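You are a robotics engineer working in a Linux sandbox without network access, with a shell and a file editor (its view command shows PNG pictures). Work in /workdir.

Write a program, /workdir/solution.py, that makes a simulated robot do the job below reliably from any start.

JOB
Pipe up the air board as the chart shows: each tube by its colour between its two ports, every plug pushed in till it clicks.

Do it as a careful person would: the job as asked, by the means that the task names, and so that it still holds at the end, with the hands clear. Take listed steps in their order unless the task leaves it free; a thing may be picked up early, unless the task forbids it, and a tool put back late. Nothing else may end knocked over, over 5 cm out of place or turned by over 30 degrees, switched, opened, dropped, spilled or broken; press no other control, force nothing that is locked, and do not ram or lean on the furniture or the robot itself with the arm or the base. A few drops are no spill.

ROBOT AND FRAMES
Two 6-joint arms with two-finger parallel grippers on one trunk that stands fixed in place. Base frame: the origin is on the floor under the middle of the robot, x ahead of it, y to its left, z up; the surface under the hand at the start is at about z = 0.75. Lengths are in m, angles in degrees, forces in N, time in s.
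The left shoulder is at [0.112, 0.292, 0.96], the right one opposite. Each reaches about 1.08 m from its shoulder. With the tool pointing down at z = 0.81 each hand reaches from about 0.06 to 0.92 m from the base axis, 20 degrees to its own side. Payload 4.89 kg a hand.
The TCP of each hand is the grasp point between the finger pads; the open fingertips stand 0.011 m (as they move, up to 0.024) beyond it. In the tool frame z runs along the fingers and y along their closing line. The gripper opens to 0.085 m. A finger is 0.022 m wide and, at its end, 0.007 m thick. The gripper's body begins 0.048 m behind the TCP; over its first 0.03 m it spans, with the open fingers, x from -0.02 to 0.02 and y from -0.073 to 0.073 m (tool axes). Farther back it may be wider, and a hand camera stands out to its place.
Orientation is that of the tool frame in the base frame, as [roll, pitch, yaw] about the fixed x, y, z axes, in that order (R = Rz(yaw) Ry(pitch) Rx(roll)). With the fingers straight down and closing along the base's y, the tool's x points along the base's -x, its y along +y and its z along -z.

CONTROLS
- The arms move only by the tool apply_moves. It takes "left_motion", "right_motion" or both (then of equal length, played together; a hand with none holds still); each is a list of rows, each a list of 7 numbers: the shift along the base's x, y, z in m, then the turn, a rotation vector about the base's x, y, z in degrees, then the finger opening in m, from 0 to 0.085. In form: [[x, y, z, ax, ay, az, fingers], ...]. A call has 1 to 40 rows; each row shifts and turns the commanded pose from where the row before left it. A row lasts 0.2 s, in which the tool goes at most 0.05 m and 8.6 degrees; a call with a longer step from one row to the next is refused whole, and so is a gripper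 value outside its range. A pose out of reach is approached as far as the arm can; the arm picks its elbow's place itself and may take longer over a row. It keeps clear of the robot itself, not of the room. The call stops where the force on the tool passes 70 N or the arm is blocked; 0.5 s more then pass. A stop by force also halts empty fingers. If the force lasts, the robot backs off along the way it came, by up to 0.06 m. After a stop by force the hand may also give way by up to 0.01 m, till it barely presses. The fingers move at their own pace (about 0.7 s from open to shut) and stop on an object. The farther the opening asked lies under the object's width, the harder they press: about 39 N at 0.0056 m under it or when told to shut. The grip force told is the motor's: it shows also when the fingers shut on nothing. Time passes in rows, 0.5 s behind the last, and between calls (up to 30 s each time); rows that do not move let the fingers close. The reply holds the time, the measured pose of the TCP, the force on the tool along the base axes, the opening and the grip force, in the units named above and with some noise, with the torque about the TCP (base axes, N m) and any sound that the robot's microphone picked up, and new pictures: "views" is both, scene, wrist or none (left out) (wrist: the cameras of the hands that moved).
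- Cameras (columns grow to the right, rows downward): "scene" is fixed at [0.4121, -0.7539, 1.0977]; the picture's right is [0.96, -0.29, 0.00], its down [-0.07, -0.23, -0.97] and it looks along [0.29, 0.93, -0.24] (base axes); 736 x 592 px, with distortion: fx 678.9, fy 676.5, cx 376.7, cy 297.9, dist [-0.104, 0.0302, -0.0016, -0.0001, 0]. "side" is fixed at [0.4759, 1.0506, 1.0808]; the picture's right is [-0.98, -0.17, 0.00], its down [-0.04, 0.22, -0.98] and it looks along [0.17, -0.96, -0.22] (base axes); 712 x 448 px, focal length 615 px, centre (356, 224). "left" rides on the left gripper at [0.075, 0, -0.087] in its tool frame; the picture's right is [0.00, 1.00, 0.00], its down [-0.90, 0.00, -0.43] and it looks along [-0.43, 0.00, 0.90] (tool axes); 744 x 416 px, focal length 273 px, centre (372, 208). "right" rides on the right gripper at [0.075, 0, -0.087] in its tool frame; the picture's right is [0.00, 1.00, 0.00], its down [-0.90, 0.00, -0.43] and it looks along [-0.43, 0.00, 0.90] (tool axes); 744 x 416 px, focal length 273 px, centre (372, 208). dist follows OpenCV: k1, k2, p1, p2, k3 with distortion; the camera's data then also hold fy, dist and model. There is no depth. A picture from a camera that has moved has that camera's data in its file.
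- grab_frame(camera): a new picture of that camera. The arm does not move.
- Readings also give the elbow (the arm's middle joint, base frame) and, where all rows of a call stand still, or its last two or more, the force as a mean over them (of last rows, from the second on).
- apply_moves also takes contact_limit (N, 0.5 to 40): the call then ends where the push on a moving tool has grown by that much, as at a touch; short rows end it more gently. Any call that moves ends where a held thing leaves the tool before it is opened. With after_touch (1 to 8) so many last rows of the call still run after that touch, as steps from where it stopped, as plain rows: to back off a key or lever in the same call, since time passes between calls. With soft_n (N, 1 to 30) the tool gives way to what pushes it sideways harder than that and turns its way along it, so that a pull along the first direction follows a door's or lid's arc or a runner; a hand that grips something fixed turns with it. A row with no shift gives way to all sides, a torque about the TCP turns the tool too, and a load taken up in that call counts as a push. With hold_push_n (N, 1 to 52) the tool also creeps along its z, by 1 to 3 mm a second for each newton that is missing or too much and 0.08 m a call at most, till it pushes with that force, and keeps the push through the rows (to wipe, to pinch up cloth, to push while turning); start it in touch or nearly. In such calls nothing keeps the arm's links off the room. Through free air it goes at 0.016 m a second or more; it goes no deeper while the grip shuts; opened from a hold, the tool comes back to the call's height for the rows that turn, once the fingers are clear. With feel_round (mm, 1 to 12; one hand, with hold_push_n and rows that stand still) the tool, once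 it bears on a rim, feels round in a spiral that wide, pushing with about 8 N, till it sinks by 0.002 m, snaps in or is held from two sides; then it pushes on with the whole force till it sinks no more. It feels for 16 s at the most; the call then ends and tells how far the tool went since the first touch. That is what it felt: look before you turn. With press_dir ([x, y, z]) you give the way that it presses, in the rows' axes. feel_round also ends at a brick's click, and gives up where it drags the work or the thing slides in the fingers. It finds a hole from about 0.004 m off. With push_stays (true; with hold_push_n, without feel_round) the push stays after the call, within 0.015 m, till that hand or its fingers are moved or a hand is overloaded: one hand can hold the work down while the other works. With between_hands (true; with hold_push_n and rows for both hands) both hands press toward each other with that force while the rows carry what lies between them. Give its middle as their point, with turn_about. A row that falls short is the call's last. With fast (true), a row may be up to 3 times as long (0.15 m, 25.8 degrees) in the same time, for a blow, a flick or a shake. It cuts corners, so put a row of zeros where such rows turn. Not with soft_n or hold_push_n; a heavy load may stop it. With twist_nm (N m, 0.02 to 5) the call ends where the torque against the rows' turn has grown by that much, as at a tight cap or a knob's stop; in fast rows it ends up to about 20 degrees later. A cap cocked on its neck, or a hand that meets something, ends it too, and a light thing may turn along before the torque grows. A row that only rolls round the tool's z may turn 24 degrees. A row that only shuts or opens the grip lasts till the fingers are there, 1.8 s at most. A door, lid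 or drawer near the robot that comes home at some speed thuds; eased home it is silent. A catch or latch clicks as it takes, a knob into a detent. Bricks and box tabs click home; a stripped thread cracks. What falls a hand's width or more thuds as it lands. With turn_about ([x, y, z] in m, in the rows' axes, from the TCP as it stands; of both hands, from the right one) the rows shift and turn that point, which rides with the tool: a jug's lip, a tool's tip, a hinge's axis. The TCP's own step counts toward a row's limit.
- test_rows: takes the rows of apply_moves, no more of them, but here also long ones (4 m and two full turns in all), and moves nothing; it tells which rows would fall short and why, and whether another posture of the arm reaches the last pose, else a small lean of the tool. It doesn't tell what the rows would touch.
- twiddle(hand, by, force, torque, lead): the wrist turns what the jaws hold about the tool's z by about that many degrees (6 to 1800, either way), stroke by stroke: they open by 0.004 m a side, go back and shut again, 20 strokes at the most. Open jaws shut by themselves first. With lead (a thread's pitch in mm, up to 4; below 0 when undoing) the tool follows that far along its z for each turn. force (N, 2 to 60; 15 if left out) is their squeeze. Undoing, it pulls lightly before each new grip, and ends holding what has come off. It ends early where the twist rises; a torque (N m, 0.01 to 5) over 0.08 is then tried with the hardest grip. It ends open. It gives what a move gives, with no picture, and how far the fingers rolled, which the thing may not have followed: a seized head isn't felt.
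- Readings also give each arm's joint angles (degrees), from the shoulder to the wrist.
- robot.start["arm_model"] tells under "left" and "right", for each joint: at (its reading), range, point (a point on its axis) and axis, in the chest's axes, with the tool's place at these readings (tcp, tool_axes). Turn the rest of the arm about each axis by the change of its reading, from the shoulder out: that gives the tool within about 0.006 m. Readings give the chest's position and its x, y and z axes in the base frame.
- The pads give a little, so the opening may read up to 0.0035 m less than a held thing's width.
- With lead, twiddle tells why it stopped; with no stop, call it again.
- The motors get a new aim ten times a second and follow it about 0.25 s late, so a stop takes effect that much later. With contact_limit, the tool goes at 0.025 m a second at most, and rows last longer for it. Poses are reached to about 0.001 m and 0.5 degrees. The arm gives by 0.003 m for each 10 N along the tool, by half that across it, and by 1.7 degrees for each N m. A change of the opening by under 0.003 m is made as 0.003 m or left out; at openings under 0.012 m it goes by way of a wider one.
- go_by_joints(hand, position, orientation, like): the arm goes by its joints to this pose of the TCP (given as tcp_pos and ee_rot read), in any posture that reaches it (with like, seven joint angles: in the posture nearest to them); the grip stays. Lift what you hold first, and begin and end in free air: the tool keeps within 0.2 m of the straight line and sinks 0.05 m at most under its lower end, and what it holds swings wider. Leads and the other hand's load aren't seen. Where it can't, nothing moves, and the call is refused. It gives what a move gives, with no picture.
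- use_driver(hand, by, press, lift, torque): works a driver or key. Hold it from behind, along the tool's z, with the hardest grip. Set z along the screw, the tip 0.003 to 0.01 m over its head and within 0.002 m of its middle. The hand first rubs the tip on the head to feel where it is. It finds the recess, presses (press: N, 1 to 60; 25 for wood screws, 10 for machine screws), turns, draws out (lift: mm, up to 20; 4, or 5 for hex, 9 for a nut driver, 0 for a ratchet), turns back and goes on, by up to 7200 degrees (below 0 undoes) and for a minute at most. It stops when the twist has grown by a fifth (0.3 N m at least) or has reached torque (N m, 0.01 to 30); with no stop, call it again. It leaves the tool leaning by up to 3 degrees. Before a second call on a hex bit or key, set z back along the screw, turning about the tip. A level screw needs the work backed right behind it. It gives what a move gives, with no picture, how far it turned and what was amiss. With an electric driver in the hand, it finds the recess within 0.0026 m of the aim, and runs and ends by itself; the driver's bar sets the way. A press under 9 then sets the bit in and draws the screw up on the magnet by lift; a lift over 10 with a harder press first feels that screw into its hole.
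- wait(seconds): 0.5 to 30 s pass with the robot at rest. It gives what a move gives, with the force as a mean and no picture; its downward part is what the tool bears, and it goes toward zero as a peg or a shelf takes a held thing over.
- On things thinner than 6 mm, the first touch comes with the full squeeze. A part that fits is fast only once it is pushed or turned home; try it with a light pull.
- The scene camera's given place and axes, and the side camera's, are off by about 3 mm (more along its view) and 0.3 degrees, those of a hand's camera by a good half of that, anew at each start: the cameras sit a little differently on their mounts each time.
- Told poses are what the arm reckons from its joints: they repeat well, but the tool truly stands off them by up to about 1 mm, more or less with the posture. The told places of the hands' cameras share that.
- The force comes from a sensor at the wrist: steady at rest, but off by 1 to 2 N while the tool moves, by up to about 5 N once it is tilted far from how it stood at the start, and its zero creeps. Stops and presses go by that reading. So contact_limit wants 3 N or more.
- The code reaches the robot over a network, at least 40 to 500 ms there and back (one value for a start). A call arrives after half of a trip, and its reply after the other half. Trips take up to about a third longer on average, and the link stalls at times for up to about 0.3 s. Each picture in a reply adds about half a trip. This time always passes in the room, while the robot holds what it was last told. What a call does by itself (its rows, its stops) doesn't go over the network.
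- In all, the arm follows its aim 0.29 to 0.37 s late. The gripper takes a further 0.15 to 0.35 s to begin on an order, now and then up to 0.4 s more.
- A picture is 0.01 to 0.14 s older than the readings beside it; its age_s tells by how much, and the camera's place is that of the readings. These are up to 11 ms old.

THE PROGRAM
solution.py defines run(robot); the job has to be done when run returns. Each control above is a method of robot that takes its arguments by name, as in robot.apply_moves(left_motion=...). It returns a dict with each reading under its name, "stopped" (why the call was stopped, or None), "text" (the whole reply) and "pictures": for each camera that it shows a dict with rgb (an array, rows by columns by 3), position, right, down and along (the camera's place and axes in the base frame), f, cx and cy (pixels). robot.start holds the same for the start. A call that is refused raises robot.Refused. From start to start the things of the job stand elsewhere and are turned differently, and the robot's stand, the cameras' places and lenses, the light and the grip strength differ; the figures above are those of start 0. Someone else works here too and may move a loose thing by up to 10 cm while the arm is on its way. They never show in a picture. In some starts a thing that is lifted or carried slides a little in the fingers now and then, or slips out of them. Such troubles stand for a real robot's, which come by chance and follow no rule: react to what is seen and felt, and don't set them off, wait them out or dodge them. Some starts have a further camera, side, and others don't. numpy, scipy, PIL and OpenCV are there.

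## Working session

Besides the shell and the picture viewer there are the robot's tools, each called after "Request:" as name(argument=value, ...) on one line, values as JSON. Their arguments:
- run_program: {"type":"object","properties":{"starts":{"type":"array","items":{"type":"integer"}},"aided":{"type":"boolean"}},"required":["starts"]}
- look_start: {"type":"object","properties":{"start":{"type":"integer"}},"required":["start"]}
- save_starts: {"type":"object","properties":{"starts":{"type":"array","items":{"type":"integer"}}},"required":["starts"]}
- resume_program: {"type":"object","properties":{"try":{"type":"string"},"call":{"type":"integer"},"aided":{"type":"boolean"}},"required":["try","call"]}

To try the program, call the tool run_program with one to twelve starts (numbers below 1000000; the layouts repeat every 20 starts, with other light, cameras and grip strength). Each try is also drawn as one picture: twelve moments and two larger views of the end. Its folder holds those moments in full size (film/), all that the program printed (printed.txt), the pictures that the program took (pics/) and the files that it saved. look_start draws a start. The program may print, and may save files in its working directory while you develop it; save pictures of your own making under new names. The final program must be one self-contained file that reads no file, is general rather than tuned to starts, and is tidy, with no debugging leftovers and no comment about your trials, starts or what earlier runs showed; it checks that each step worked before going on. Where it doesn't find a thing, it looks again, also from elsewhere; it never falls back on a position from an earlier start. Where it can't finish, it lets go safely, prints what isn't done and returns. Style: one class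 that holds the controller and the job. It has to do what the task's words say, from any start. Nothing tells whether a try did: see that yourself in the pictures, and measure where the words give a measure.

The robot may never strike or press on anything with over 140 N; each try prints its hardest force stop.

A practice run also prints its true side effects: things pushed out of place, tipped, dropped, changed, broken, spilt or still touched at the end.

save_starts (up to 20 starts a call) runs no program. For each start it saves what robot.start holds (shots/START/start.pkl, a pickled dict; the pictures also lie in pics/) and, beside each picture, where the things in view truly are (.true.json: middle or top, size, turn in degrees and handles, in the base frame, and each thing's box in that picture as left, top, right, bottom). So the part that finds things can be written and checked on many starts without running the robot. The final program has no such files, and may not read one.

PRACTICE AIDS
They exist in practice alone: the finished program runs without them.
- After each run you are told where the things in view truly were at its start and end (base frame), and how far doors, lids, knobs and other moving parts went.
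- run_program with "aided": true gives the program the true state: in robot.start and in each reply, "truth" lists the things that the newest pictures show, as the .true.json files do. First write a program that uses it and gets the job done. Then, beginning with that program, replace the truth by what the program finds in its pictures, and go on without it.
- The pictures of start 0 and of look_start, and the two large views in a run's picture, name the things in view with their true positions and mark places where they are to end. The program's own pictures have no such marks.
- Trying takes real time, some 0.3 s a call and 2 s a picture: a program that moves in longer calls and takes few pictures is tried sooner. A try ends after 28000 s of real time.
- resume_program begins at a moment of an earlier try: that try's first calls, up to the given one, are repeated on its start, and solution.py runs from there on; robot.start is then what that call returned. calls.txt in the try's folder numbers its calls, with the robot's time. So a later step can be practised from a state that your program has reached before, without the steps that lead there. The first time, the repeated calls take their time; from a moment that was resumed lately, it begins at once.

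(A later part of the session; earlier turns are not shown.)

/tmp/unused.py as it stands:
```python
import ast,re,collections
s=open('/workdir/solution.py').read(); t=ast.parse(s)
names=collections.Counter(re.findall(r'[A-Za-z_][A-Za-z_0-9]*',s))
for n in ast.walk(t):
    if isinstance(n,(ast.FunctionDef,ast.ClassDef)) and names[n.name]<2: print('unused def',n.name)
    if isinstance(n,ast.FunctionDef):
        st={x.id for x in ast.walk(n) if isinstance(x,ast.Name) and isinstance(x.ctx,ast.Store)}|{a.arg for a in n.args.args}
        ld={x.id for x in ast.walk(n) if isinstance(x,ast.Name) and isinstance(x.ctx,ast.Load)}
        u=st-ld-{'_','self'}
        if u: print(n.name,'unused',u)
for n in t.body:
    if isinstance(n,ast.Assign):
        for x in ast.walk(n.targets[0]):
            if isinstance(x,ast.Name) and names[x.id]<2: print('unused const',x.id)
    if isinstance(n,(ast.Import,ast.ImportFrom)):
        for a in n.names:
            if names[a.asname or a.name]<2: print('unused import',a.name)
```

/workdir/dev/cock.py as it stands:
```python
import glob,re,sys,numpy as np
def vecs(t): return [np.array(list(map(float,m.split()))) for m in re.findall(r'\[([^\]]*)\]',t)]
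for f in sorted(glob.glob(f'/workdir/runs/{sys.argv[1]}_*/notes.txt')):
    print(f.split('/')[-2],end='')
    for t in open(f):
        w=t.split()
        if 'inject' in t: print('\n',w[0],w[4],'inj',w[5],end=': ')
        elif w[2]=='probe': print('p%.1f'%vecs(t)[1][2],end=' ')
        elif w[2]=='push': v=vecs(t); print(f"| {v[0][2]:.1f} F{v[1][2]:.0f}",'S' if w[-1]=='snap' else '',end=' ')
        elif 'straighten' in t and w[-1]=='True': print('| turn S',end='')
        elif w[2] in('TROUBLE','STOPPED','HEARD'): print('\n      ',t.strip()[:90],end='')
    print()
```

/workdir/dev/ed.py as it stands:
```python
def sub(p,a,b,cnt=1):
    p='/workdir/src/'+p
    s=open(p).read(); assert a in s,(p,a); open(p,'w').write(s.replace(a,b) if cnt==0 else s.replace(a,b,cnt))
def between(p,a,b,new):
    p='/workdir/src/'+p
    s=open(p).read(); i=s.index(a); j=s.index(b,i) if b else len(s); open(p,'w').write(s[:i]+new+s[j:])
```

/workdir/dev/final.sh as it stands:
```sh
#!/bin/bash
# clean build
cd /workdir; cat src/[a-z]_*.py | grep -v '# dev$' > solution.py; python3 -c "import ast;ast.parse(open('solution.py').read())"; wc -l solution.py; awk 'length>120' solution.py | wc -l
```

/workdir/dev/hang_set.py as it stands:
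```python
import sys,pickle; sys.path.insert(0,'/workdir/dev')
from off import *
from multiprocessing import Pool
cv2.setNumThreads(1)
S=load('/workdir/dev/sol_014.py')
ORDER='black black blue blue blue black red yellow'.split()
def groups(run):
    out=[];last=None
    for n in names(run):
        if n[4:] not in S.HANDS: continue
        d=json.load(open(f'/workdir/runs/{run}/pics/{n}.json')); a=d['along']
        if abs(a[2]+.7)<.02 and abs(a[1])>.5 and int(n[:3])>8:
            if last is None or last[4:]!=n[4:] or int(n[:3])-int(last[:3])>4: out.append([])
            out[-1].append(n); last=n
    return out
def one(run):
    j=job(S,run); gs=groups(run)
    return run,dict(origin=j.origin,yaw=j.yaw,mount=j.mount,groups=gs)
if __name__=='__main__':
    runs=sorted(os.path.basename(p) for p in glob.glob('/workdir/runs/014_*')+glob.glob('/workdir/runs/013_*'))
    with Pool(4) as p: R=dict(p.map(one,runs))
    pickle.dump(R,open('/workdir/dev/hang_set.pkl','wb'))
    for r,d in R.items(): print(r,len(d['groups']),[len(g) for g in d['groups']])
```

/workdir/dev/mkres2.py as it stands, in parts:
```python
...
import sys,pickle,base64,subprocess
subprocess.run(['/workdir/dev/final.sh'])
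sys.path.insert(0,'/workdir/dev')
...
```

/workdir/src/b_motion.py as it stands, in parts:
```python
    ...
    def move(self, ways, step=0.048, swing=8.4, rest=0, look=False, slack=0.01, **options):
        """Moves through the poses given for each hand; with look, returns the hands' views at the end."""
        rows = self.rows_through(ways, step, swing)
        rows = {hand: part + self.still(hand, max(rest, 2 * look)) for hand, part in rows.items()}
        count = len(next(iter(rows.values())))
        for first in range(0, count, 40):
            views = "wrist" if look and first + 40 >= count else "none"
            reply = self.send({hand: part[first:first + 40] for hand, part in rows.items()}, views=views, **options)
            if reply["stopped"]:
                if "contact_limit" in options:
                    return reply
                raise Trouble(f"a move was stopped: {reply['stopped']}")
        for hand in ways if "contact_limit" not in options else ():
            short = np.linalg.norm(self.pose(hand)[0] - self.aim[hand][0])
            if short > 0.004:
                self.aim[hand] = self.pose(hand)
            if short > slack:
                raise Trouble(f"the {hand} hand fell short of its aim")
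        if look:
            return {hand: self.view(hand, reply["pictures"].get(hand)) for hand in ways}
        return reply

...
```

```bash
cd /workdir && python3 dev/cock.py 034
```

```text
034_start46
 33 D inj 3: p-5.8 | -12.9 F25 S 
 42 4 inj 5: p-4.7 | -10.1 F-2  | -14.6 F23 S 
 84 E inj 4: p-6.2 | -9.7 F1  | -14.1 F27 S 
 95 6 inj -4: p-6.4 | -10.1 F0  | -14.9 F23 S 
 138 C inj 6: p-5.4 | -10.0 F1  | -15.6 F23 S 
 149 1 inj -6: p-5.8 | -6.8 F1  | -16.2 F23 S 
 192 F inj -8: p-0.9 p0.7 p-4.2 | -13.6 F23  | -16.6 F21 S 
 210 3 inj 8: p-4.1 | -10.9 F26  | -15.5 F26 S 
 254 2 inj -3: p-7.5 | -14.3 F20 S 
 263 A inj 3: p-7.6 | -14.6 F22 S 
 303 5 inj 5: p-4.9 | -14.9 F20 S 
 312 B inj 4: p-6.8 | -14.8 F-6 S 
 353 S inj -4: p-7.3 | -14.7 F2 S 
 361 P inj 6: p-4.5 | -6.9 F2  | -15.1 F31 S 
 403 T inj -6: p-4.8 | -17.3 F18 S 
 412 X inj -8: p-4.5 | -7.5 F1  | -17.6 F22 S 
034_start70
 33 D inj 5: p-5.5 | -8.0 F6  | -14.7 F28 S 
 44 4 inj 4: p-1.3 p0.4 p-6.9 | -8.6 F1  | -14.0 F26 S 
 92 E inj -4: p-6.8 | -9.5 F0  | -11.7 F-2  | -14.2 F1 S 
 104 6 inj 6: p-5.1 | -8.0 F1  | -14.7 F24 S 
 146 C inj -6: p-4.9 | -8.0 F4  | -7.9 F3  | -14.5 F30 S 
 159 1 inj -8: p-4.1 | -6.7 F3  | -6.7 F1  | -13.8 F26 S 
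 203 F inj 8: p-3.6 | -5.4 F3  | -7.1 F3  | -7.1 F2  | -6.8 F1  | -7.5 F0  | -13.9 F35 S 
 222 3 inj -3: p-5.8 | -15.3 F17 S 
 263 2 inj 3: p-7.5 | -14.2 F0 S 
 271 A inj 5: p-5.2 | -8.8 F-0  | -15.2 F24 S 
 313 5 inj 4: p-5.2 | -8.4 F-1  | -14.7 F24 S 
 324 B inj -4: p-7.1 | -10.2 F0  | -14.2 F0 S 
 366 S inj 6: p-5.5 | -8.1 F2  | -15.4 F0 S 
 376 P inj -6: p-5.7 | -7.1 F-1  | -6.9 F0  | -13.1 F30 S 
 422 T inj -8: p-4.9 | -6.0 F-1  | -6.1 F0  | -13.1 F2 S 
 434 X inj 8: p-4.5 | -6.7 F-2  | -8.2 F-1  | -8.2 F-1  | -7.8 F-1  | -9.0 F-2  | -15.6 F28 S 
034_start73
 34 D inj -8: p-4.6 | -6.9 F4  | -7.1 F4  | -14.5 F27 S 
 47 4 inj 8: p-4.5 | -6.1 F4  | -7.6 F3  | -7.5 F4  | -7.1 F4  | -8.1 F3  | -14.2 F32 S 
 97 E inj -3: p-7.1 | -13.8 F22 S 
 106 6 inj 3: p-5.8 | -11.0 F27  | -15.2 F27 S 
 150 C inj 5: p-5.3 | -8.0 F6  | -14.6 F29 S 
 161 1 inj 4: p-5.6 | -9.0 F3  | -14.0 F25 S 
 204 F inj -4: p-6.2 | -9.2 F4  | -9.3 F4  | -13.7 F31 S 
 217 3 inj 6: p-0.2 p-4.8 | -7.4 F5  | -10.7 F32  
 263 2 inj -6: p-4.1 | -7.2 F0  | -7.0 F4  | -14.0 F26 S 
 276 A inj -8: p-5.1 | -7.8 F2  | -7.7 F1  | -14.7 F29 S 
 320 5 inj 8: p-4.0 | -5.3 F5  | -7.2 F6  | -6.7 F7  | -6.7 F7  | -9.4 F1  | -14.5 F33 S 
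 339 B inj -3: p-7.7 | -14.5 F22 S 
 380 S inj 3: p-0.9 p-7.9 | -10.6 F3  | -15.2 F30 S 
 394 P inj 5: p-6.8 | -7.7 F3  | -13.7 F30 S 
 436 T inj 4: p-5.8 | -9.2 F3  | -14.9 F6 S 
 446 X inj -4: p-6.3 | -13.3 F-1  | -13.7 F24  | -15.2 F24 S 
```

```bash
cd /workdir; python3 - <<'E'
import glob,re,numpy as np
n=0; odd=[]
for f in sorted(glob.glob('/workdir/runs/*/notes.txt')):
    run=f.split('/')[-2]
    if int(run[:3]) not in (9,10,13,15,17,23,25,31,34): continue
    for t in open(f):
        w=t.split()
        if len(w)>3 and w[2]=='pick':
            m=re.search(r'\[([^\]]*)\]',t); v=np.array(list(map(float,m.group(1).split()))); n+=1
            d=max(abs(abs(v[0])-146),min(abs(abs(v[1])-y) for y in (203,243,283,323)))
            if d>3: odd.append((run,t.strip()))
print(n,len(odd)); print(*odd[:20],sep='\n')
E
```

```text
328 328
('010_start10', '9 25 pick left [-139.8   243.52    4.75] 19.6 True')
('010_start10', '54 127 pick right [-139.65 -323.      5.89] 17.7 True')
('010_start10', '99 229 pick left [-140.17  283.65    5.8 ] 18.7 True')
('010_start10', '144 331 pick left [-140.24  323.51    5.76] 18.8 True')
('010_start10', '189 431 pick right [-139.42 -202.87    5.93] 20.1 True')
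('010_start10', '235 536 pick right [-139.33 -242.81    5.38] 18.5 True')
('010_start10', '280 637 pick left [-139.99  203.33    5.09] 21.2 True')
('010_start10', '326 740 pick right [-139.43 -282.75    6.33] 18.2 True')
('010_start11', '9 27 pick right [-139.57 -322.96    5.33] 18.5 True')
('010_start11', '63 149 pick left [-139.7   242.82    5.49] 18.4 True')
('010_start11', '111 261 pick left [-139.39  283.19    5.14] 18.9 True')
('010_start11', '157 370 pick left [-139.49  323.04    5.79] 18.3 True')
('010_start11', '202 476 pick right [-139.71 -203.07    5.57] 20.4 True')
('010_start11', '248 586 pick right [-139.37 -243.1     5.37] 18.6 True')
('010_start11', '314 729 pick left [-139.83  202.99    5.83] 19.7 True')
('010_start11', '369 853 pick right [-139.59 -282.94    5.91] 18.3 True')
('010_start2', '9 26 pick left [-139.56  243.2     6.11] 17.1 True')
('010_start2', '54 129 pick right [-139.51 -242.82    5.21] 18.4 True')
('010_start2', '99 232 pick right [-139.33 -202.72    6.14] 19.2 True')
('010_start2', '150 351 pick left [-139.52  283.13    6.4 ] 16.8 True')
```

```bash
cd /workdir && python3 - <<'E'
import glob,re,numpy as np
n=0; odd=[]
for f in sorted(glob.glob('/workdir/runs/*/notes.txt')):
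    run=f.split('/')[-2]
    if int(run[:3]) not in (9,10,13,15,17,23,25,31,34): continue
    for t in open(f):
        w=t.split()
        if len(w)>3 and w[2]=='pick':
            m=re.search(r'\[([^\]]*)\]',t); v=np.array(list(map(float,m.group(1).split()))); n+=1
            d=max(abs(abs(v[0])-139.6),min(abs(abs(v[1])-y) for y in (203,243,283,323)))
            if d>3: odd.append((run,t.strip()))
print(n,len(odd)); print(*odd[:12],sep='\n')
E
sed -n 36,62p src/g_job.py
```

```text
328 0

            self.withdraw()
        elif any(self.on_board(self.pose(hand)[0])[0] > -0.22 for hand in self.held):
            self.rise(HANDS, CARRY_HEIGHT + 0.04)
            self.move({hand: [self.before_board(hand)] for hand in HANDS}, step=0.035)

    def inspect(self):
        """Looks down on the board, and strikes off each plug whose port shows open."""
        views = self.look_from({hand: self.lookout(hand, 0.0, 0.12, CLEAR_HEIGHT - 0.01) for hand in HANDS})
        self.note("inspect", *[f"{n}{'*' * (n in self.seated)}:" + "/".join((self.port_pixel(v, p), f"{self.last_match:.2f}")[1] for v in views.values()) for n, p in self.ports.items()])  # dev
        floor = 0.8 if self.popped else 0.88
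        out = [name for name in self.seated
               if any(self.port_pixel(view, self.ports[name], floor) is not None for view in views.values())]
        if self.popped and not out:
            out = list(self.seated)[-2:-1]
        self.popped = False
        for name in out:
            print(f"the plug has come out of port {name}")
            self.note("TROUBLE", "open", name)  # dev
            del self.seated[name]
        self.clear_hands()

    def open_links(self):
        return [link for link in self.links if not set(link[1:]) <= set(self.seated)]

    def fit_next(self, afresh):
        """Goes on with the first tube that is not in yet; a half-fitted one is taken out and fitted anew."""
        colour, *ends = self.open_links()[0]
```

```bash
cd /workdir && dev/final.sh && grep -n "self.note\|last_match\|# dev" solution.py; python3 /tmp/unused.py; grep -n "rest=" solution.py; diff dev/sol_024.py solution.py | grep '^>' | cut -c1-130
```

```text
1050 solution.py
0
unused def run
unused def __init__
230:    def move(self, ways, step=0.048, swing=8.4, rest=0, look=False, slack=0.01, **options):
> PROBES = 0.001 * np.array([(0, 0), (-2, 0), (2, 0), (1, 1.8), (-1, -1.8), (1, -1.8), (-1, 1.8),
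>                            (-4, 0), (4, 0), (-6, 0), (6, 0)])
> # For each push on a plug, the hand's turn before it and its force.
> PUSHES = ((0, 24), (-3, 32), (3, 32), (7, 32), (-7, 32), (0, 40))
>         self.clicked = self.popped = False  # a plug was heard to latch, or to come out
>         self.clicked |= "snap" in str(reply.get("heard"))
>     def move(self, ways, step=0.048, swing=8.4, rest=0, look=False, slack=0.01, **options):
>             if short > slack:
>     def look_from(self, poses):
>         """The hands' views from poses high over the table, or from as near to them as the arms reach."""
>         return self.move({hand: [pose] for hand, pose in poses.items()}, look=True, slack=0.1)
> 
>             views = self.look_from({hand: (np.array([x, SIDE[hand] * y, 1.04]), leaning(180, -15)) for hand in HANDS})
>     def port_pixels(self, view):
>         """The pixel of each port that plainly shows, by its number; the whole pattern may show off its place."""
>         step, places = 0.001, list(self.ports.values())
>         grids = [plane_grid(place, heading(0), heading(90), (0.021, 0.021), step) for place in places]
>         total = sum(np.maximum(self.collar_match(view, grid, step), 0) ** 2 for grid in grids)[6:-6, 6:-6]
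>         shift = grids[0][6:-6, 6:-6][np.unravel_index(total.argmax(), total.shape)] - places[0]
>         pixels = {k: self.port_pixel(view, place + shift) for k, place in enumerate(places)}
>         return {k: pixel for k, pixel in pixels.items() if pixel is not None}
> 
>     def measure_board(self, views, needed):
>         """Fits the board's pose, its ports and the cameras' mounts, if so many views of each hand agree on them."""
>         views = [self.mounted(view, self.mount[view["camera"]]) for view in views]
>         sightings = [(view, list(pixels), np.array(list(pixels.values())))
>                      for view, pixels in zip(views, map(self.port_pixels, views)) if len(pixels) >= 4]
>         if any(sum(view["camera"] == hand for view, _, _ in sightings) < needed for hand in HANDS):
>         x = np.zeros(64 + 3 * len(sightings))
>         for loss in ("linear", "soft_l1"):
>             x = least_squares(misfit, x, loss=loss, x_scale=1e-3, max_nfev=10).x
>         if np.median(np.abs(misfit(x))) > 2 or np.abs(x[:12]).max() > 0.015:
>             return False
>         self.mount, self.origin, self.yaw, ports = unpack(x)
>         return True
>         """Looks at the ports with both hands, first from above and then from the side and the front."""
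>         for shift in (0.0, 0.02, 0.04):
>                                            (-0.10, 0.12, 0.16, 160, 12)):
>                 views += self.look_from({hand: (self.at(x - shift, side * y, z + shift),
>                                                 self.lean(180 + side * (azimuth - 180), tilt))
>                                          for hand, side in SIDE.items()}).values()
>             if self.measure_board(views[:2], 1) and self.measure_board(views, 2):
>             views = self.look_from({hand: self.lookout(hand, *place) for hand in HANDS})
>             views = self.look_from({hand: self.lookout(hand, x, y, z) for hand in HANDS})
>     def push(self, hand, name, force):
>         """Pushes the held plug straight down its port with a force, and eases off again."""
>         aim = np.append(self.tip(hand)[:2], self.ports[name][2] - SEATED_DEPTH - 0.0004 * force)
>         reply = self.move({hand: [self.holding(hand, aim, self.azimuth(name))]}, step=0.0015, contact_limit=force)
> 
>     def seat(self, hand, name):
>         """Pushes the held plug into a port till it clicks, turning it a little either way where it jams."""
>         self.clicked = False
>         self.find_hole(hand, name)
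>         self.offsets[hand].append((self.tip(hand) - self.ports[name]) * (1, 1, 0))
>         middle, nose = self.held[hand]
>         for count, (degrees, force) in enumerate(PUSHES):
>             if count:
>                 turned = turn((0, 1, 0), degrees) @ nose
>                 self.held[hand] = Plug(middle + TIP * (nose - turned), turned)
>                 self.move({hand: [self.holding(hand, self.tip(hand), self.azimuth(name))]}, step=0.0015, swing=3)
>             if not self.clicked:
>                 self.push(hand, name, force)
>             if self.clicked:
>                 home = np.append(self.tip(hand)[:2], self.ports[name][2] - SEATED_DEPTH)
>                 self.seated[name] = Seat(hand, self.holding(hand, home, self.azimuth(name)), self.held[hand])
>                 return
>         self.ready.discard(hand)
>         raise Trouble(f"the plug did not click into port {name}")
>         views = self.look_from({hand: self.lookout(hand, 0.0, 0.12, CLEAR_HEIGHT - 0.01) for hand in HANDS})
```

```bash
cd /workdir && cat > /tmp/e.py <<'E'
import sys; sys.path.insert(0,'/workdir/dev')
from ed import *
sub('b_motion.py','swing=8.4, rest=0, look=False','swing=8.4, look=False')
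sub('b_motion.py','max(rest, 2 * look)','2 * look')
E
python3 /tmp/e.py && dev/final.sh && grep -n "\brest\b" solution.py; cp solution.py dev/sol_035.py; md5sum solution.py; python3 -m pyflakes solution.py 2>&1 | head
```

```text
1050 solution.py
0
272:        """A hand's view after a moment at rest."""
787:        raise Trouble(f"the hanging {colour} plug was not seen at rest")
910:        back, *rest = self.way_off(hand, self.aim[hand])
912:        self.move({hand: rest})
2c082993a048c9d768032d531751f0ac  solution.py
python3.13: No module named pyflakes
```

Request:
run_program(starts=[76,77,78,79,80,81,82,83,84,85,86,87])

```text
start 76: the program ran to its end; ended at 860 s after 399 calls; force stops 0; side effects: none; picture: runs/035_start76/film.png
truly, at the start (base frame, m): red air tube middle [0.625, 0.213, 0.763]; red tube plug middle [0.479, 0.213, 0.765], turned -90.0 degrees; red tube plug middle [0.771, 0.213, 0.765], turned -90.0 degrees; yellow air tube middle [0.625, -0.273, 0.763]; yellow tube plug middle [0.479, -0.273, 0.765], turned -90.0 degrees; yellow tube plug middle [0.771, -0.273, 0.765], turned -90.0 degrees; blue air tube middle [0.625, -0.193, 0.763]; blue tube plug middle [0.479, -0.193, 0.765], turned -90.0 degrees; blue tube plug middle [0.771, -0.193, 0.765], turned -90.0 degrees; blue air tube middle [0.625, 0.293, 0.763]; blue tube plug middle [0.479, 0.293, 0.765], turned -90.0 degrees; blue tube plug middle [0.771, 0.293, 0.765], turned -90.0 degrees; blue air tube middle [0.625, 0.333, 0.763]; blue tube plug middle [0.479, 0.333, 0.765], turned -90.0 degrees; blue tube plug middle [0.771, 0.333, 0.765], turned -90.0 degrees; black air tube middle [0.625, -0.233, 0.763]
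truly, at the end (base frame, m): red air tube middle [0.533, 0.1, 0.897]; red tube plug middle [0.556, 0.145, 0.825], turned -154.0 degrees; red tube plug middle [0.51, 0.061, 0.815], turned 110.0 degrees; yellow air tube middle [0.534, -0.083, 0.889]; yellow tube plug middle [0.556, -0.125, 0.81], turned 24.0 degrees; yellow tube plug middle [0.51, -0.041, 0.816], turned 111.0 degrees; blue air tube middle [0.563, 0.046, 0.887]; blue tube plug middle [0.611, 0.065, 0.808], turned -67.0 degrees; blue tube plug middle [0.51, 0.027, 0.816], turned 115.0 degrees; blue air tube middle [0.658, 0.112, 0.892]; blue tube plug middle [0.711, 0.13, 0.825], turned -161.0 degrees; blue tube plug middle [0.61, 0.099, 0.809], turned 113.0 degrees; blue air tube middle [0.66, -0.039, 0.883]; blue tube plug middle [0.611, 0.031, 0.809], turned -67.0 degrees; blue tube plug middle [0.71, -0.109, 0.825], turned -158.0 degrees; black air tube middle [0.563, -0.025, 0.887]
every tube is in

start 77: the program ran to its end; ended at 1004 s after 401 calls; force stops 0; side effects: none; picture: runs/035_start77/film.png
truly, at the start (base frame, m): red air tube middle [0.625, 0.213, 0.763]; red tube plug middle [0.479, 0.213, 0.765], turned -90.0 degrees; red tube plug middle [0.771, 0.213, 0.765], turned -90.0 degrees; yellow air tube middle [0.625, -0.273, 0.763]; yellow tube plug middle [0.479, -0.273, 0.765], turned -90.0 degrees; yellow tube plug middle [0.771, -0.273, 0.765], turned -90.0 degrees; blue air tube middle [0.625, -0.193, 0.763]; blue tube plug middle [0.479, -0.193, 0.765], turned -90.0 degrees; blue tube plug middle [0.771, -0.193, 0.765], turned -90.0 degrees; blue air tube middle [0.625, 0.293, 0.763]; blue tube plug middle [0.479, 0.293, 0.765], turned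 -90.0 degrees; blue tube plug middle [0.771, 0.293, 0.765], turned -90.0 degrees; blue air tube middle [0.625, 0.333, 0.763]; blue tube plug middle [0.479, 0.333, 0.765], turned -90.0 degrees; blue tube plug middle [0.771, 0.333, 0.765], turned -90.0 degrees; black air tube middle [0.625, -0.233, 0.763]
truly, at the end (base frame, m): red air tube middle [0.533, 0.1, 0.897]; red tube plug middle [0.555, 0.145, 0.825], turned -153.0 degrees; red tube plug middle [0.51, 0.061, 0.815], turned 109.0 degrees; yellow air tube middle [0.535, -0.083, 0.889]; yellow tube plug middle [0.556, -0.125, 0.81], turned 22.0 degrees; yellow tube plug middle [0.51, -0.041, 0.815], turned 112.0 degrees; blue air tube middle [0.564, 0.046, 0.887]; blue tube plug middle [0.611, 0.065, 0.809], turned -71.0 degrees; blue tube plug middle [0.51, 0.027, 0.815], turned 117.0 degrees; blue air tube middle [0.656, -0.042, 0.883]; blue tube plug middle [0.611, 0.031, 0.809], turned -70.0 degrees; blue tube plug middle [0.71, -0.109, 0.825], turned -156.0 degrees; blue air tube middle [0.658, 0.112, 0.892]; blue tube plug middle [0.711, 0.13, 0.825], turned -160.0 degrees; blue tube plug middle [0.61, 0.099, 0.809], turned 113.0 degrees; black air tube middle [0.646, -0.074, 0.888]
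every tube is in

start 78: the program ran to its end; ended at 918 s after 403 calls; force stops 0; side effects: none; picture: runs/035_start78/film.png
truly, at the start (base frame, m): red air tube middle [0.625, 0.213, 0.763]; red tube plug middle [0.479, 0.213, 0.765], turned -90.0 degrees; red tube plug middle [0.77, 0.213, 0.765], turned -90.0 degrees; yellow air tube middle [0.625, -0.273, 0.763]; yellow tube plug middle [0.48, -0.273, 0.765], turned -90.0 degrees; yellow tube plug middle [0.771, -0.273, 0.765], turned -90.0 degrees; blue air tube middle [0.625, -0.193, 0.763]; blue tube plug middle [0.48, -0.193, 0.765], turned -90.0 degrees; blue tube plug middle [0.771, -0.193, 0.765], turned -90.0 degrees; blue air tube middle [0.625, 0.293, 0.763]; blue tube plug middle [0.479, 0.293, 0.765], turned -90.0 degrees; blue tube plug middle [0.77, 0.293, 0.765], turned -90.0 degrees; blue air tube middle [0.625, 0.333, 0.763]; blue tube plug middle [0.479, 0.333, 0.765], turned -90.0 degrees; blue tube plug middle [0.77, 0.333, 0.765], turned -90.0 degrees; black air tube middle [0.625, -0.233, 0.763]
truly, at the end (base frame, m): red air tube middle [0.533, 0.1, 0.897]; red tube plug middle [0.555, 0.145, 0.825], turned -154.0 degrees; red tube plug middle [0.51, 0.061, 0.815], turned 110.0 degrees; yellow air tube middle [0.535, -0.083, 0.889]; yellow tube plug middle [0.556, -0.125, 0.81], turned 22.0 degrees; yellow tube plug middle [0.51, -0.041, 0.815], turned 112.0 degrees; blue air tube middle [0.563, 0.046, 0.887]; blue tube plug middle [0.61, 0.065, 0.808], turned -69.0 degrees; blue tube plug middle [0.51, 0.027, 0.816], turned 116.0 degrees; blue air tube middle [0.658, 0.112, 0.892]; blue tube plug middle [0.71, 0.13, 0.825], turned -158.0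 degrees; blue tube plug middle [0.61, 0.099, 0.809], turned 111.0 degrees; blue air tube middle [0.661, -0.038, 0.883]; blue tube plug middle [0.611, 0.031, 0.809], turned -69.0 degrees; blue tube plug middle [0.71, -0.109, 0.825], turned -158.0 degrees; black air tube middle [0.564, -0.026, 0.887]
every tube is in

start 79: the program ran to its end; ended at 853 s after 403 calls; force stops 0; side effects: none; picture: runs/035_start79/film.png
truly, at the start (base frame, m): red air tube middle [0.625, 0.213, 0.763]; red tube plug middle [0.479, 0.213, 0.765], turned -90.0 degrees; red tube plug middle [0.771, 0.213, 0.765], turned -90.0 degrees; yellow air tube middle [0.625, -0.273, 0.763]; yellow tube plug middle [0.479, -0.273, 0.765], turned -90.0 degrees; yellow tube plug middle [0.771, -0.273, 0.765], turned -90.0 degrees; blue air tube middle [0.625, -0.193, 0.763]; blue tube plug middle [0.479, -0.193, 0.765], turned -90.0 degrees; blue tube plug middle [0.771, -0.193, 0.765], turned -90.0 degrees; blue air tube middle [0.625, 0.293, 0.763]; blue tube plug middle [0.479, 0.293, 0.765], turned -90.0 degrees; blue tube plug middle [0.771, 0.293, 0.765], turned -90.0 degrees; blue air tube middle [0.625, 0.333, 0.763]; blue tube plug middle [0.479, 0.333, 0.765], turned -90.0 degrees; blue tube plug middle [0.771, 0.333, 0.765], turned -90.0 degrees; black air tube middle [0.625, -0.233, 0.763]
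truly, at the end (base frame, m): red air tube middle [0.533, 0.1, 0.897]; red tube plug middle [0.555, 0.145, 0.826], turned -153.0 degrees; red tube plug middle [0.51, 0.061, 0.815], turned 111.0 degrees; yellow air tube middle [0.535, -0.083, 0.889]; yellow tube plug middle [0.555, -0.125, 0.81], turned 24.0 degrees; yellow tube plug middle [0.51, -0.041, 0.816], turned 111.0 degrees; blue air tube middle [0.563, 0.046, 0.887]; blue tube plug middle [0.61, 0.065, 0.808], turned -70.0 degrees; blue tube plug middle [0.51, 0.027, 0.816], turned 115.0 degrees; blue air tube middle [0.658, 0.111, 0.892]; blue tube plug middle [0.71, 0.13, 0.824], turned -156.0 degrees; blue tube plug middle [0.61, 0.099, 0.809], turned 112.0 degrees; blue air tube middle [0.661, -0.039, 0.883]; blue tube plug middle [0.61, 0.031, 0.809], turned -68.0 degrees; blue tube plug middle [0.71, -0.109, 0.825], turned -158.0 degrees; black air tube middle [0.563, -0.026, 0.887]
every tube is in

start 80: the program ran to its end; ended at 818 s after 402 calls; force stops 0; side effects: none; picture: runs/035_start80/film.png
truly, at the start (base frame, m): red air tube middle [0.725, 0.313, 0.763]; red tube plug middle [0.579, 0.313, 0.765], turned -90.0 degrees; red tube plug middle [0.871, 0.313, 0.765], turned -90.0 degrees; yellow air tube middle [0.725, -0.173, 0.763]; yellow tube plug middle [0.579, -0.173, 0.765], turned -90.0 degrees; yellow tube plug middle [0.871, -0.173, 0.765], turned -90.0 degrees; blue air tube middle [0.725, -0.093, 0.763]; blue tube plug middle [0.579, -0.093, 0.765], turned -90.0 degrees; blue tube plug middle [0.871, -0.093, 0.765], turned -90.0 degrees; blue air tube middle [0.725, 0.393, 0.763]; blue tube plug middle [0.579, 0.393, 0.765], turned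 -90.0 degrees; blue tube plug middle [0.871, 0.393, 0.765], turned -90.0 degrees; blue air tube middle [0.725, 0.433, 0.763]; blue tube plug middle [0.579, 0.433, 0.765], turned -90.0 degrees; blue tube plug middle [0.871, 0.433, 0.765], turned -90.0 degrees; black air tube middle [0.725, -0.133, 0.763]
truly, at the end (base frame, m): red air tube middle [0.633, 0.2, 0.897]; red tube plug middle [0.655, 0.245, 0.825], turned -155.0 degrees; red tube plug middle [0.61, 0.161, 0.815], turned 110.0 degrees; yellow air tube middle [0.635, 0.017, 0.889]; yellow tube plug middle [0.655, -0.025, 0.81], turned 22.0 degrees; yellow tube plug middle [0.61, 0.059, 0.815], turned 112.0 degrees; blue air tube middle [0.758, 0.212, 0.892]; blue tube plug middle [0.71, 0.199, 0.809], turned -69.0 degrees; blue tube plug middle [0.81, 0.23, 0.825], turned 23.0 degrees; blue air tube middle [0.756, 0.057, 0.883]; blue tube plug middle [0.711, 0.131, 0.809], turned -68.0 degrees; blue tube plug middle [0.81, -0.009, 0.825], turned -157.0 degrees; blue air tube middle [0.663, 0.146, 0.887]; blue tube plug middle [0.61, 0.127, 0.815], turned -67.0 degrees; blue tube plug middle [0.71, 0.165, 0.808], turned 115.0 degrees; black air tube middle [0.766, 0.135, 0.887]
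every tube is in

start 81: the program ran to its end; ended at 952 s after 406 calls; force stops 0; side effects: none; picture: runs/035_start81/film.png
truly, at the start (base frame, m): red air tube middle [0.625, 0.213, 0.763]; red tube plug middle [0.479, 0.213, 0.765], turned -90.0 degrees; red tube plug middle [0.771, 0.213, 0.765], turned -90.0 degrees; yellow air tube middle [0.625, -0.273, 0.763]; yellow tube plug middle [0.479, -0.273, 0.765], turned -90.0 degrees; yellow tube plug middle [0.771, -0.273, 0.765], turned -90.0 degrees; blue air tube middle [0.625, -0.193, 0.763]; blue tube plug middle [0.479, -0.193, 0.765], turned -90.0 degrees; blue tube plug middle [0.771, -0.193, 0.765], turned -90.0 degrees; blue air tube middle [0.625, 0.293, 0.763]; blue tube plug middle [0.479, 0.293, 0.765], turned -90.0 degrees; blue tube plug middle [0.771, 0.293, 0.765], turned -90.0 degrees; blue air tube middle [0.625, 0.333, 0.763]; blue tube plug middle [0.479, 0.333, 0.765], turned -90.0 degrees; blue tube plug middle [0.771, 0.333, 0.765], turned -90.0 degrees; black air tube middle [0.625, -0.233, 0.763]
truly, at the end (base frame, m): red air tube middle [0.533, 0.1, 0.897]; red tube plug middle [0.556, 0.145, 0.826], turned -158.0 degrees; red tube plug middle [0.51, 0.061, 0.815], turned 111.0 degrees; yellow air tube middle [0.535, -0.083, 0.889]; yellow tube plug middle [0.555, -0.125, 0.81], turned 25.0 degrees; yellow tube plug middle [0.51, -0.041, 0.815], turned 111.0 degrees; blue air tube middle [0.658, 0.111, 0.892]; blue tube plug middle [0.61, 0.099, 0.809], turned -71.0 degrees; blue tube plug middle [0.711, 0.13, 0.825], turned 26.0 degrees; blue air tube middle [0.66, -0.038, 0.883]; blue tube plug middle [0.611, 0.031, 0.809], turned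 -69.0 degrees; blue tube plug middle [0.71, -0.109, 0.825], turned -156.0 degrees; blue air tube middle [0.564, 0.046, 0.887]; blue tube plug middle [0.51, 0.027, 0.816], turned -69.0 degrees; blue tube plug middle [0.611, 0.065, 0.809], turned 114.0 degrees; black air tube middle [0.667, 0.035, 0.887]
every tube is in

start 82: the program ran to its end; ended at 840 s after 402 calls; force stops 0; side effects: none; picture: runs/035_start82/film.png
truly, at the start (base frame, m): red air tube middle [0.625, 0.163, 0.763]; red tube plug middle [0.479, 0.163, 0.765], turned -90.0 degrees; red tube plug middle [0.77, 0.163, 0.765], turned -90.0 degrees; yellow air tube middle [0.625, -0.323, 0.763]; yellow tube plug middle [0.48, -0.323, 0.765], turned -90.0 degrees; yellow tube plug middle [0.771, -0.323, 0.765], turned -90.0 degrees; blue air tube middle [0.625, -0.243, 0.763]; blue tube plug middle [0.48, -0.243, 0.765], turned -90.0 degrees; blue tube plug middle [0.771, -0.243, 0.765], turned -90.0 degrees; blue air tube middle [0.625, 0.243, 0.763]; blue tube plug middle [0.479, 0.243, 0.765], turned -90.0 degrees; blue tube plug middle [0.77, 0.243, 0.765], turned -90.0 degrees; blue air tube middle [0.625, 0.283, 0.763]; blue tube plug middle [0.479, 0.283, 0.765], turned -90.0 degrees; blue tube plug middle [0.77, 0.283, 0.765], turned -90.0 degrees; black air tube middle [0.625, -0.283, 0.763]
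truly, at the end (base frame, m): red air tube middle [0.533, 0.05, 0.897]; red tube plug middle [0.555, 0.095, 0.825], turned -156.0 degrees; red tube plug middle [0.51, 0.011, 0.815], turned 112.0 degrees; yellow air tube middle [0.535, -0.133, 0.889]; yellow tube plug middle [0.555, -0.175, 0.81], turned 24.0 degrees; yellow tube plug middle [0.51, -0.091, 0.815], turned 111.0 degrees; blue air tube middle [0.563, -0.004, 0.887]; blue tube plug middle [0.61, 0.015, 0.808], turned -68.0 degrees; blue tube plug middle [0.51, -0.023, 0.816], turned 116.0 degrees; blue air tube middle [0.658, 0.062, 0.892]; blue tube plug middle [0.71, 0.08, 0.824], turned -162.0 degrees; blue tube plug middle [0.61, 0.049, 0.809], turned 114.0 degrees; blue air tube middle [0.66, -0.088, 0.883]; blue tube plug middle [0.61, -0.019, 0.809], turned -69.0 degrees; blue tube plug middle [0.71, -0.159, 0.825], turned -157.0 degrees; black air tube middle [0.563, -0.076, 0.887]
every tube is in

start 83: the program ran to its end; ended at 881 s after 419 calls; force stops 0; side effects: none; picture: runs/035_start83/film.png
truly, at the start (base frame, m): red air tube middle [0.675, 0.263, 0.763]; red tube plug middle [0.529, 0.263, 0.765], turned -90.0 degrees; red tube plug middle [0.821, 0.263, 0.765], turned -90.0 degrees; yellow air tube middle [0.675, -0.223, 0.763]; yellow tube plug middle [0.529, -0.223, 0.765], turned -90.0 degrees; yellow tube plug middle [0.821, -0.223, 0.765], turned -90.0 degrees; blue air tube middle [0.675, -0.143, 0.763]; blue tube plug middle [0.529, -0.143, 0.765], turned -90.0 degrees; blue tube plug middle [0.821, -0.143, 0.765], turned -90.0 degrees; blue air tube middle [0.675, 0.343, 0.763]; blue tube plug middle [0.529, 0.343, 0.765], turned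 -90.0 degrees; blue tube plug middle [0.821, 0.343, 0.765], turned -90.0 degrees; blue air tube middle [0.675, 0.383, 0.763]; blue tube plug middle [0.529, 0.383, 0.765], turned -90.0 degrees; blue tube plug middle [0.821, 0.383, 0.765], turned -90.0 degrees; black air tube middle [0.675, -0.183, 0.763]
truly, at the end (base frame, m): red air tube middle [0.583, 0.15, 0.897]; red tube plug middle [0.605, 0.195, 0.825], turned -153.0 degrees; red tube plug middle [0.56, 0.111, 0.815], turned 110.0 degrees; yellow air tube middle [0.584, -0.033, 0.889]; yellow tube plug middle [0.605, -0.075, 0.81], turned 24.0 degrees; yellow tube plug middle [0.56, 0.009, 0.816], turned 112.0 degrees; blue air tube middle [0.707, 0.161, 0.892]; blue tube plug middle [0.66, 0.149, 0.809], turned -69.0 degrees; blue tube plug middle [0.76, 0.18, 0.825], turned 25.0 degrees; blue air tube middle [0.706, 0.011, 0.882]; blue tube plug middle [0.66, 0.081, 0.809], turned -68.0 degrees; blue tube plug middle [0.76, -0.06, 0.825], turned -158.0 degrees; blue air tube middle [0.613, 0.096, 0.888]; blue tube plug middle [0.56, 0.077, 0.816], turned -66.0 degrees; blue tube plug middle [0.66, 0.115, 0.809], turned 115.0 degrees; black air tube middle [0.714, 0.086, 0.888]
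every tube is in

start 84: the program ran to its end; ended at 973 s after 401 calls; force stops 0; side effects: none; picture: runs/035_start84/film.png
truly, at the start (base frame, m): red air tube middle [0.625, 0.213, 0.763]; red tube plug middle [0.479, 0.213, 0.765], turned -90.0 degrees; red tube plug middle [0.77, 0.213, 0.765], turned -90.0 degrees; yellow air tube middle [0.625, -0.273, 0.763]; yellow tube plug middle [0.48, -0.273, 0.765], turned -90.0 degrees; yellow tube plug middle [0.771, -0.273, 0.765], turned -90.0 degrees; blue air tube middle [0.625, -0.193, 0.763]; blue tube plug middle [0.48, -0.193, 0.765], turned -90.0 degrees; blue tube plug middle [0.771, -0.193, 0.765], turned -90.0 degrees; blue air tube middle [0.625, 0.293, 0.763]; blue tube plug middle [0.479, 0.293, 0.765], turned -90.0 degrees; blue tube plug middle [0.77, 0.293, 0.765], turned -90.0 degrees; blue air tube middle [0.625, 0.333, 0.763]; blue tube plug middle [0.479, 0.333, 0.765], turned -90.0 degrees; blue tube plug middle [0.77, 0.333, 0.765], turned -90.0 degrees; black air tube middle [0.625, -0.233, 0.763]
truly, at the end (base frame, m): red air tube middle [0.533, 0.1, 0.897]; red tube plug middle [0.555, 0.145, 0.825], turned -153.0 degrees; red tube plug middle [0.51, 0.061, 0.815], turned 108.0 degrees; yellow air tube middle [0.535, -0.083, 0.889]; yellow tube plug middle [0.555, -0.125, 0.81], turned 24.0 degrees; yellow tube plug middle [0.51, -0.041, 0.816], turned 111.0 degrees; blue air tube middle [0.658, 0.112, 0.892]; blue tube plug middle [0.61, 0.099, 0.809], turned -70.0 degrees; blue tube plug middle [0.71, 0.13, 0.825], turned 24.0 degrees; blue air tube middle [0.656, -0.039, 0.882]; blue tube plug middle [0.61, 0.031, 0.809], turned -69.0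 degrees; blue tube plug middle [0.71, -0.109, 0.825], turned -157.0 degrees; blue air tube middle [0.563, 0.046, 0.887]; blue tube plug middle [0.51, 0.027, 0.816], turned -67.0 degrees; blue tube plug middle [0.61, 0.065, 0.808], turned 114.0 degrees; black air tube middle [0.643, -0.065, 0.878]
every tube is in

start 85: the program ran to its end; ended at 992 s after 413 calls; force stops 0; side effects: none; picture: runs/035_start85/film.png
truly, at the start (base frame, m): red air tube middle [0.625, 0.113, 0.763]; red tube plug middle [0.479, 0.113, 0.765], turned -90.0 degrees; red tube plug middle [0.77, 0.113, 0.765], turned -90.0 degrees; yellow air tube middle [0.625, -0.373, 0.763]; yellow tube plug middle [0.48, -0.373, 0.765], turned -90.0 degrees; yellow tube plug middle [0.771, -0.373, 0.765], turned -90.0 degrees; blue air tube middle [0.625, -0.293, 0.763]; blue tube plug middle [0.48, -0.293, 0.765], turned -90.0 degrees; blue tube plug middle [0.771, -0.293, 0.765], turned -90.0 degrees; blue air tube middle [0.625, 0.193, 0.763]; blue tube plug middle [0.479, 0.193, 0.765], turned -90.0 degrees; blue tube plug middle [0.77, 0.193, 0.765], turned -90.0 degrees; blue air tube middle [0.625, 0.233, 0.763]; blue tube plug middle [0.479, 0.233, 0.765], turned -90.0 degrees; blue tube plug middle [0.77, 0.233, 0.765], turned -90.0 degrees; black air tube middle [0.625, -0.333, 0.763]
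truly, at the end (base frame, m): red air tube middle [0.533, 0.0, 0.897]; red tube plug middle [0.555, 0.045, 0.825], turned -155.0 degrees; red tube plug middle [0.51, -0.039, 0.815], turned 110.0 degrees; yellow air tube middle [0.535, -0.183, 0.889]; yellow tube plug middle [0.555, -0.225, 0.81], turned 20.0 degrees; yellow tube plug middle [0.51, -0.141, 0.815], turned 113.0 degrees; blue air tube middle [0.659, -0.139, 0.883]; blue tube plug middle [0.71, -0.209, 0.825], turned 21.0 degrees; blue tube plug middle [0.611, -0.069, 0.809], turned 114.0 degrees; blue air tube middle [0.658, 0.012, 0.892]; blue tube plug middle [0.71, 0.03, 0.825], turned -159.0 degrees; blue tube plug middle [0.61, -0.001, 0.809], turned 113.0 degrees; blue air tube middle [0.563, -0.054, 0.887]; blue tube plug middle [0.51, -0.073, 0.815], turned -68.0 degrees; blue tube plug middle [0.61, -0.035, 0.808], turned 113.0 degrees; black air tube middle [0.667, -0.066, 0.887]
every tube is in

start 86: the program ran to its end; ended at 827 s after 403 calls; force stops 0; side effects: none; picture: runs/035_start86/film.png
truly, at the start (base frame, m): red air tube middle [0.625, 0.163, 0.763]; red tube plug middle [0.479, 0.163, 0.765], turned -90.0 degrees; red tube plug middle [0.771, 0.163, 0.765], turned -90.0 degrees; yellow air tube middle [0.625, -0.323, 0.763]; yellow tube plug middle [0.479, -0.323, 0.765], turned -90.0 degrees; yellow tube plug middle [0.771, -0.323, 0.765], turned -90.0 degrees; blue air tube middle [0.625, -0.243, 0.763]; blue tube plug middle [0.479, -0.243, 0.765], turned -90.0 degrees; blue tube plug middle [0.771, -0.243, 0.765], turned -90.0 degrees; blue air tube middle [0.625, 0.243, 0.763]; blue tube plug middle [0.479, 0.243, 0.765], turned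 -90.0 degrees; blue tube plug middle [0.771, 0.243, 0.765], turned -90.0 degrees; blue air tube middle [0.625, 0.283, 0.763]; blue tube plug middle [0.479, 0.283, 0.765], turned -90.0 degrees; blue tube plug middle [0.771, 0.283, 0.765], turned -90.0 degrees; black air tube middle [0.625, -0.283, 0.763]
truly, at the end (base frame, m): red air tube middle [0.533, 0.05, 0.897]; red tube plug middle [0.555, 0.095, 0.826], turned -153.0 degrees; red tube plug middle [0.51, 0.011, 0.815], turned 109.0 degrees; yellow air tube middle [0.535, -0.133, 0.889]; yellow tube plug middle [0.555, -0.175, 0.81], turned 23.0 degrees; yellow tube plug middle [0.51, -0.091, 0.815], turned 111.0 degrees; blue air tube middle [0.658, 0.061, 0.892]; blue tube plug middle [0.61, 0.049, 0.809], turned -70.0 degrees; blue tube plug middle [0.71, 0.08, 0.825], turned 24.0 degrees; blue air tube middle [0.656, -0.093, 0.883]; blue tube plug middle [0.611, -0.019, 0.809], turned -69.0 degrees; blue tube plug middle [0.71, -0.16, 0.825], turned -157.0 degrees; blue air tube middle [0.563, -0.004, 0.887]; blue tube plug middle [0.51, -0.023, 0.816], turned -68.0 degrees; blue tube plug middle [0.61, 0.015, 0.808], turned 115.0 degrees; black air tube middle [0.645, -0.124, 0.888]
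every tube is in

start 87: the program ran to its end; ended at 972 s after 420 calls; force stops 0; side effects: none; picture: runs/035_start87/film.png
truly, at the start (base frame, m): red air tube middle [0.725, 0.263, 0.763]; red tube plug middle [0.579, 0.263, 0.765], turned -90.0 degrees; red tube plug middle [0.871, 0.263, 0.765], turned -90.0 degrees; yellow air tube middle [0.725, -0.223, 0.763]; yellow tube plug middle [0.579, -0.223, 0.765], turned -90.0 degrees; yellow tube plug middle [0.871, -0.223, 0.765], turned -90.0 degrees; blue air tube middle [0.725, -0.143, 0.763]; blue tube plug middle [0.579, -0.143, 0.765], turned -90.0 degrees; blue tube plug middle [0.871, -0.143, 0.765], turned -90.0 degrees; blue air tube middle [0.725, 0.343, 0.763]; blue tube plug middle [0.579, 0.343, 0.765], turned -90.0 degrees; blue tube plug middle [0.871, 0.343, 0.765], turned -90.0 degrees; blue air tube middle [0.725, 0.383, 0.763]; blue tube plug middle [0.579, 0.383, 0.765], turned -90.0 degrees; blue tube plug middle [0.871, 0.383, 0.765], turned -90.0 degrees; black air tube middle [0.725, -0.183, 0.763]
truly, at the end (base frame, m): red air tube middle [0.633, 0.15, 0.897]; red tube plug middle [0.655, 0.195, 0.825], turned -154.0 degrees; red tube plug middle [0.61, 0.111, 0.815], turned 111.0 degrees; yellow air tube middle [0.635, -0.033, 0.889]; yellow tube plug middle [0.655, -0.075, 0.81], turned 23.0 degrees; yellow tube plug middle [0.61, 0.009, 0.815], turned 112.0 degrees; blue air tube middle [0.758, 0.161, 0.892]; blue tube plug middle [0.71, 0.149, 0.809], turned -71.0 degrees; blue tube plug middle [0.81, 0.18, 0.825], turned 25.0 degrees; blue air tube middle [0.755, 0.008, 0.883]; blue tube plug middle [0.71, 0.08, 0.809], turned -69.0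 degrees; blue tube plug middle [0.81, -0.06, 0.825], turned -158.0 degrees; blue air tube middle [0.663, 0.096, 0.887]; blue tube plug middle [0.61, 0.077, 0.816], turned -68.0 degrees; blue tube plug middle [0.71, 0.115, 0.809], turned 115.0 degrees; black air tube middle [0.745, -0.024, 0.888]
every tube is in
```

```bash
cd /workdir && md5sum solution.py dev/sol_035.py && wc -l solution.py && ls runs | tail -15 && cat dev/mont.py && cat dev/hc.py
```

```text
2c082993a048c9d768032d531751f0ac  solution.py
2c082993a048c9d768032d531751f0ac  dev/sol_035.py
1050 solution.py
034_start46
034_start70
034_start73
035_start76
035_start77
035_start78
035_start79
035_start80
035_start81
035_start82
035_start83
035_start84
035_start85
035_start86
035_start87
import sys,cv2,numpy as np
def mont(files,out,cols=2,scale=1.0,crop=None):
    ims=[]
    for f in files:
        im=cv2.imread(f) if isinstance(f,str) else f
        if crop: im=im[crop[1]:crop[3],crop[0]:crop[2]]
        im=cv2.resize(im,None,fx=scale,fy=scale,interpolation=cv2.INTER_CUBIC if scale>1 else cv2.INTER_AREA)
        if isinstance(f,str): cv2.putText(im,f.split('/')[-1][:-4],(3,14),0,.5,(0,0,255),1)
        ims.append(im)
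    H=max(i.shape[0] for i in ims);W=max(i.shape[1] for i in ims)
    rows=(len(ims)+cols-1)//cols
    o=np.zeros((H*rows,W*cols,3),np.uint8)
    for k,i in enumerate(ims): o[k//cols*H:k//cols*H+i.shape[0],k%cols*W:k%cols*W+i.shape[1]]=i
    cv2.imwrite(out,o)
if __name__=='__main__':
    a=sys.argv[1:]
    crop=None
    if a[0].startswith('c='): crop=[int(x) for x in a[0][2:].split(',')]; a=a[1:]
    mont(a[2:],'/workdir/v/a.png',int(a[0]),float(a[1]),crop)
import sys; sys.path.insert(0,'/workdir/dev')
from hang_set import *
for p in sorted(glob.glob(f'/workdir/runs/{sys.argv[1]}_*')):
    r=os.path.basename(p); g=groups(r); n=sum(1 for _ in open(p+'/calls.txt')); pics=len(names(r))
    print(r,n,'pics',pics,'hang',sum(map(len,g)),[len(x) for x in g])
```

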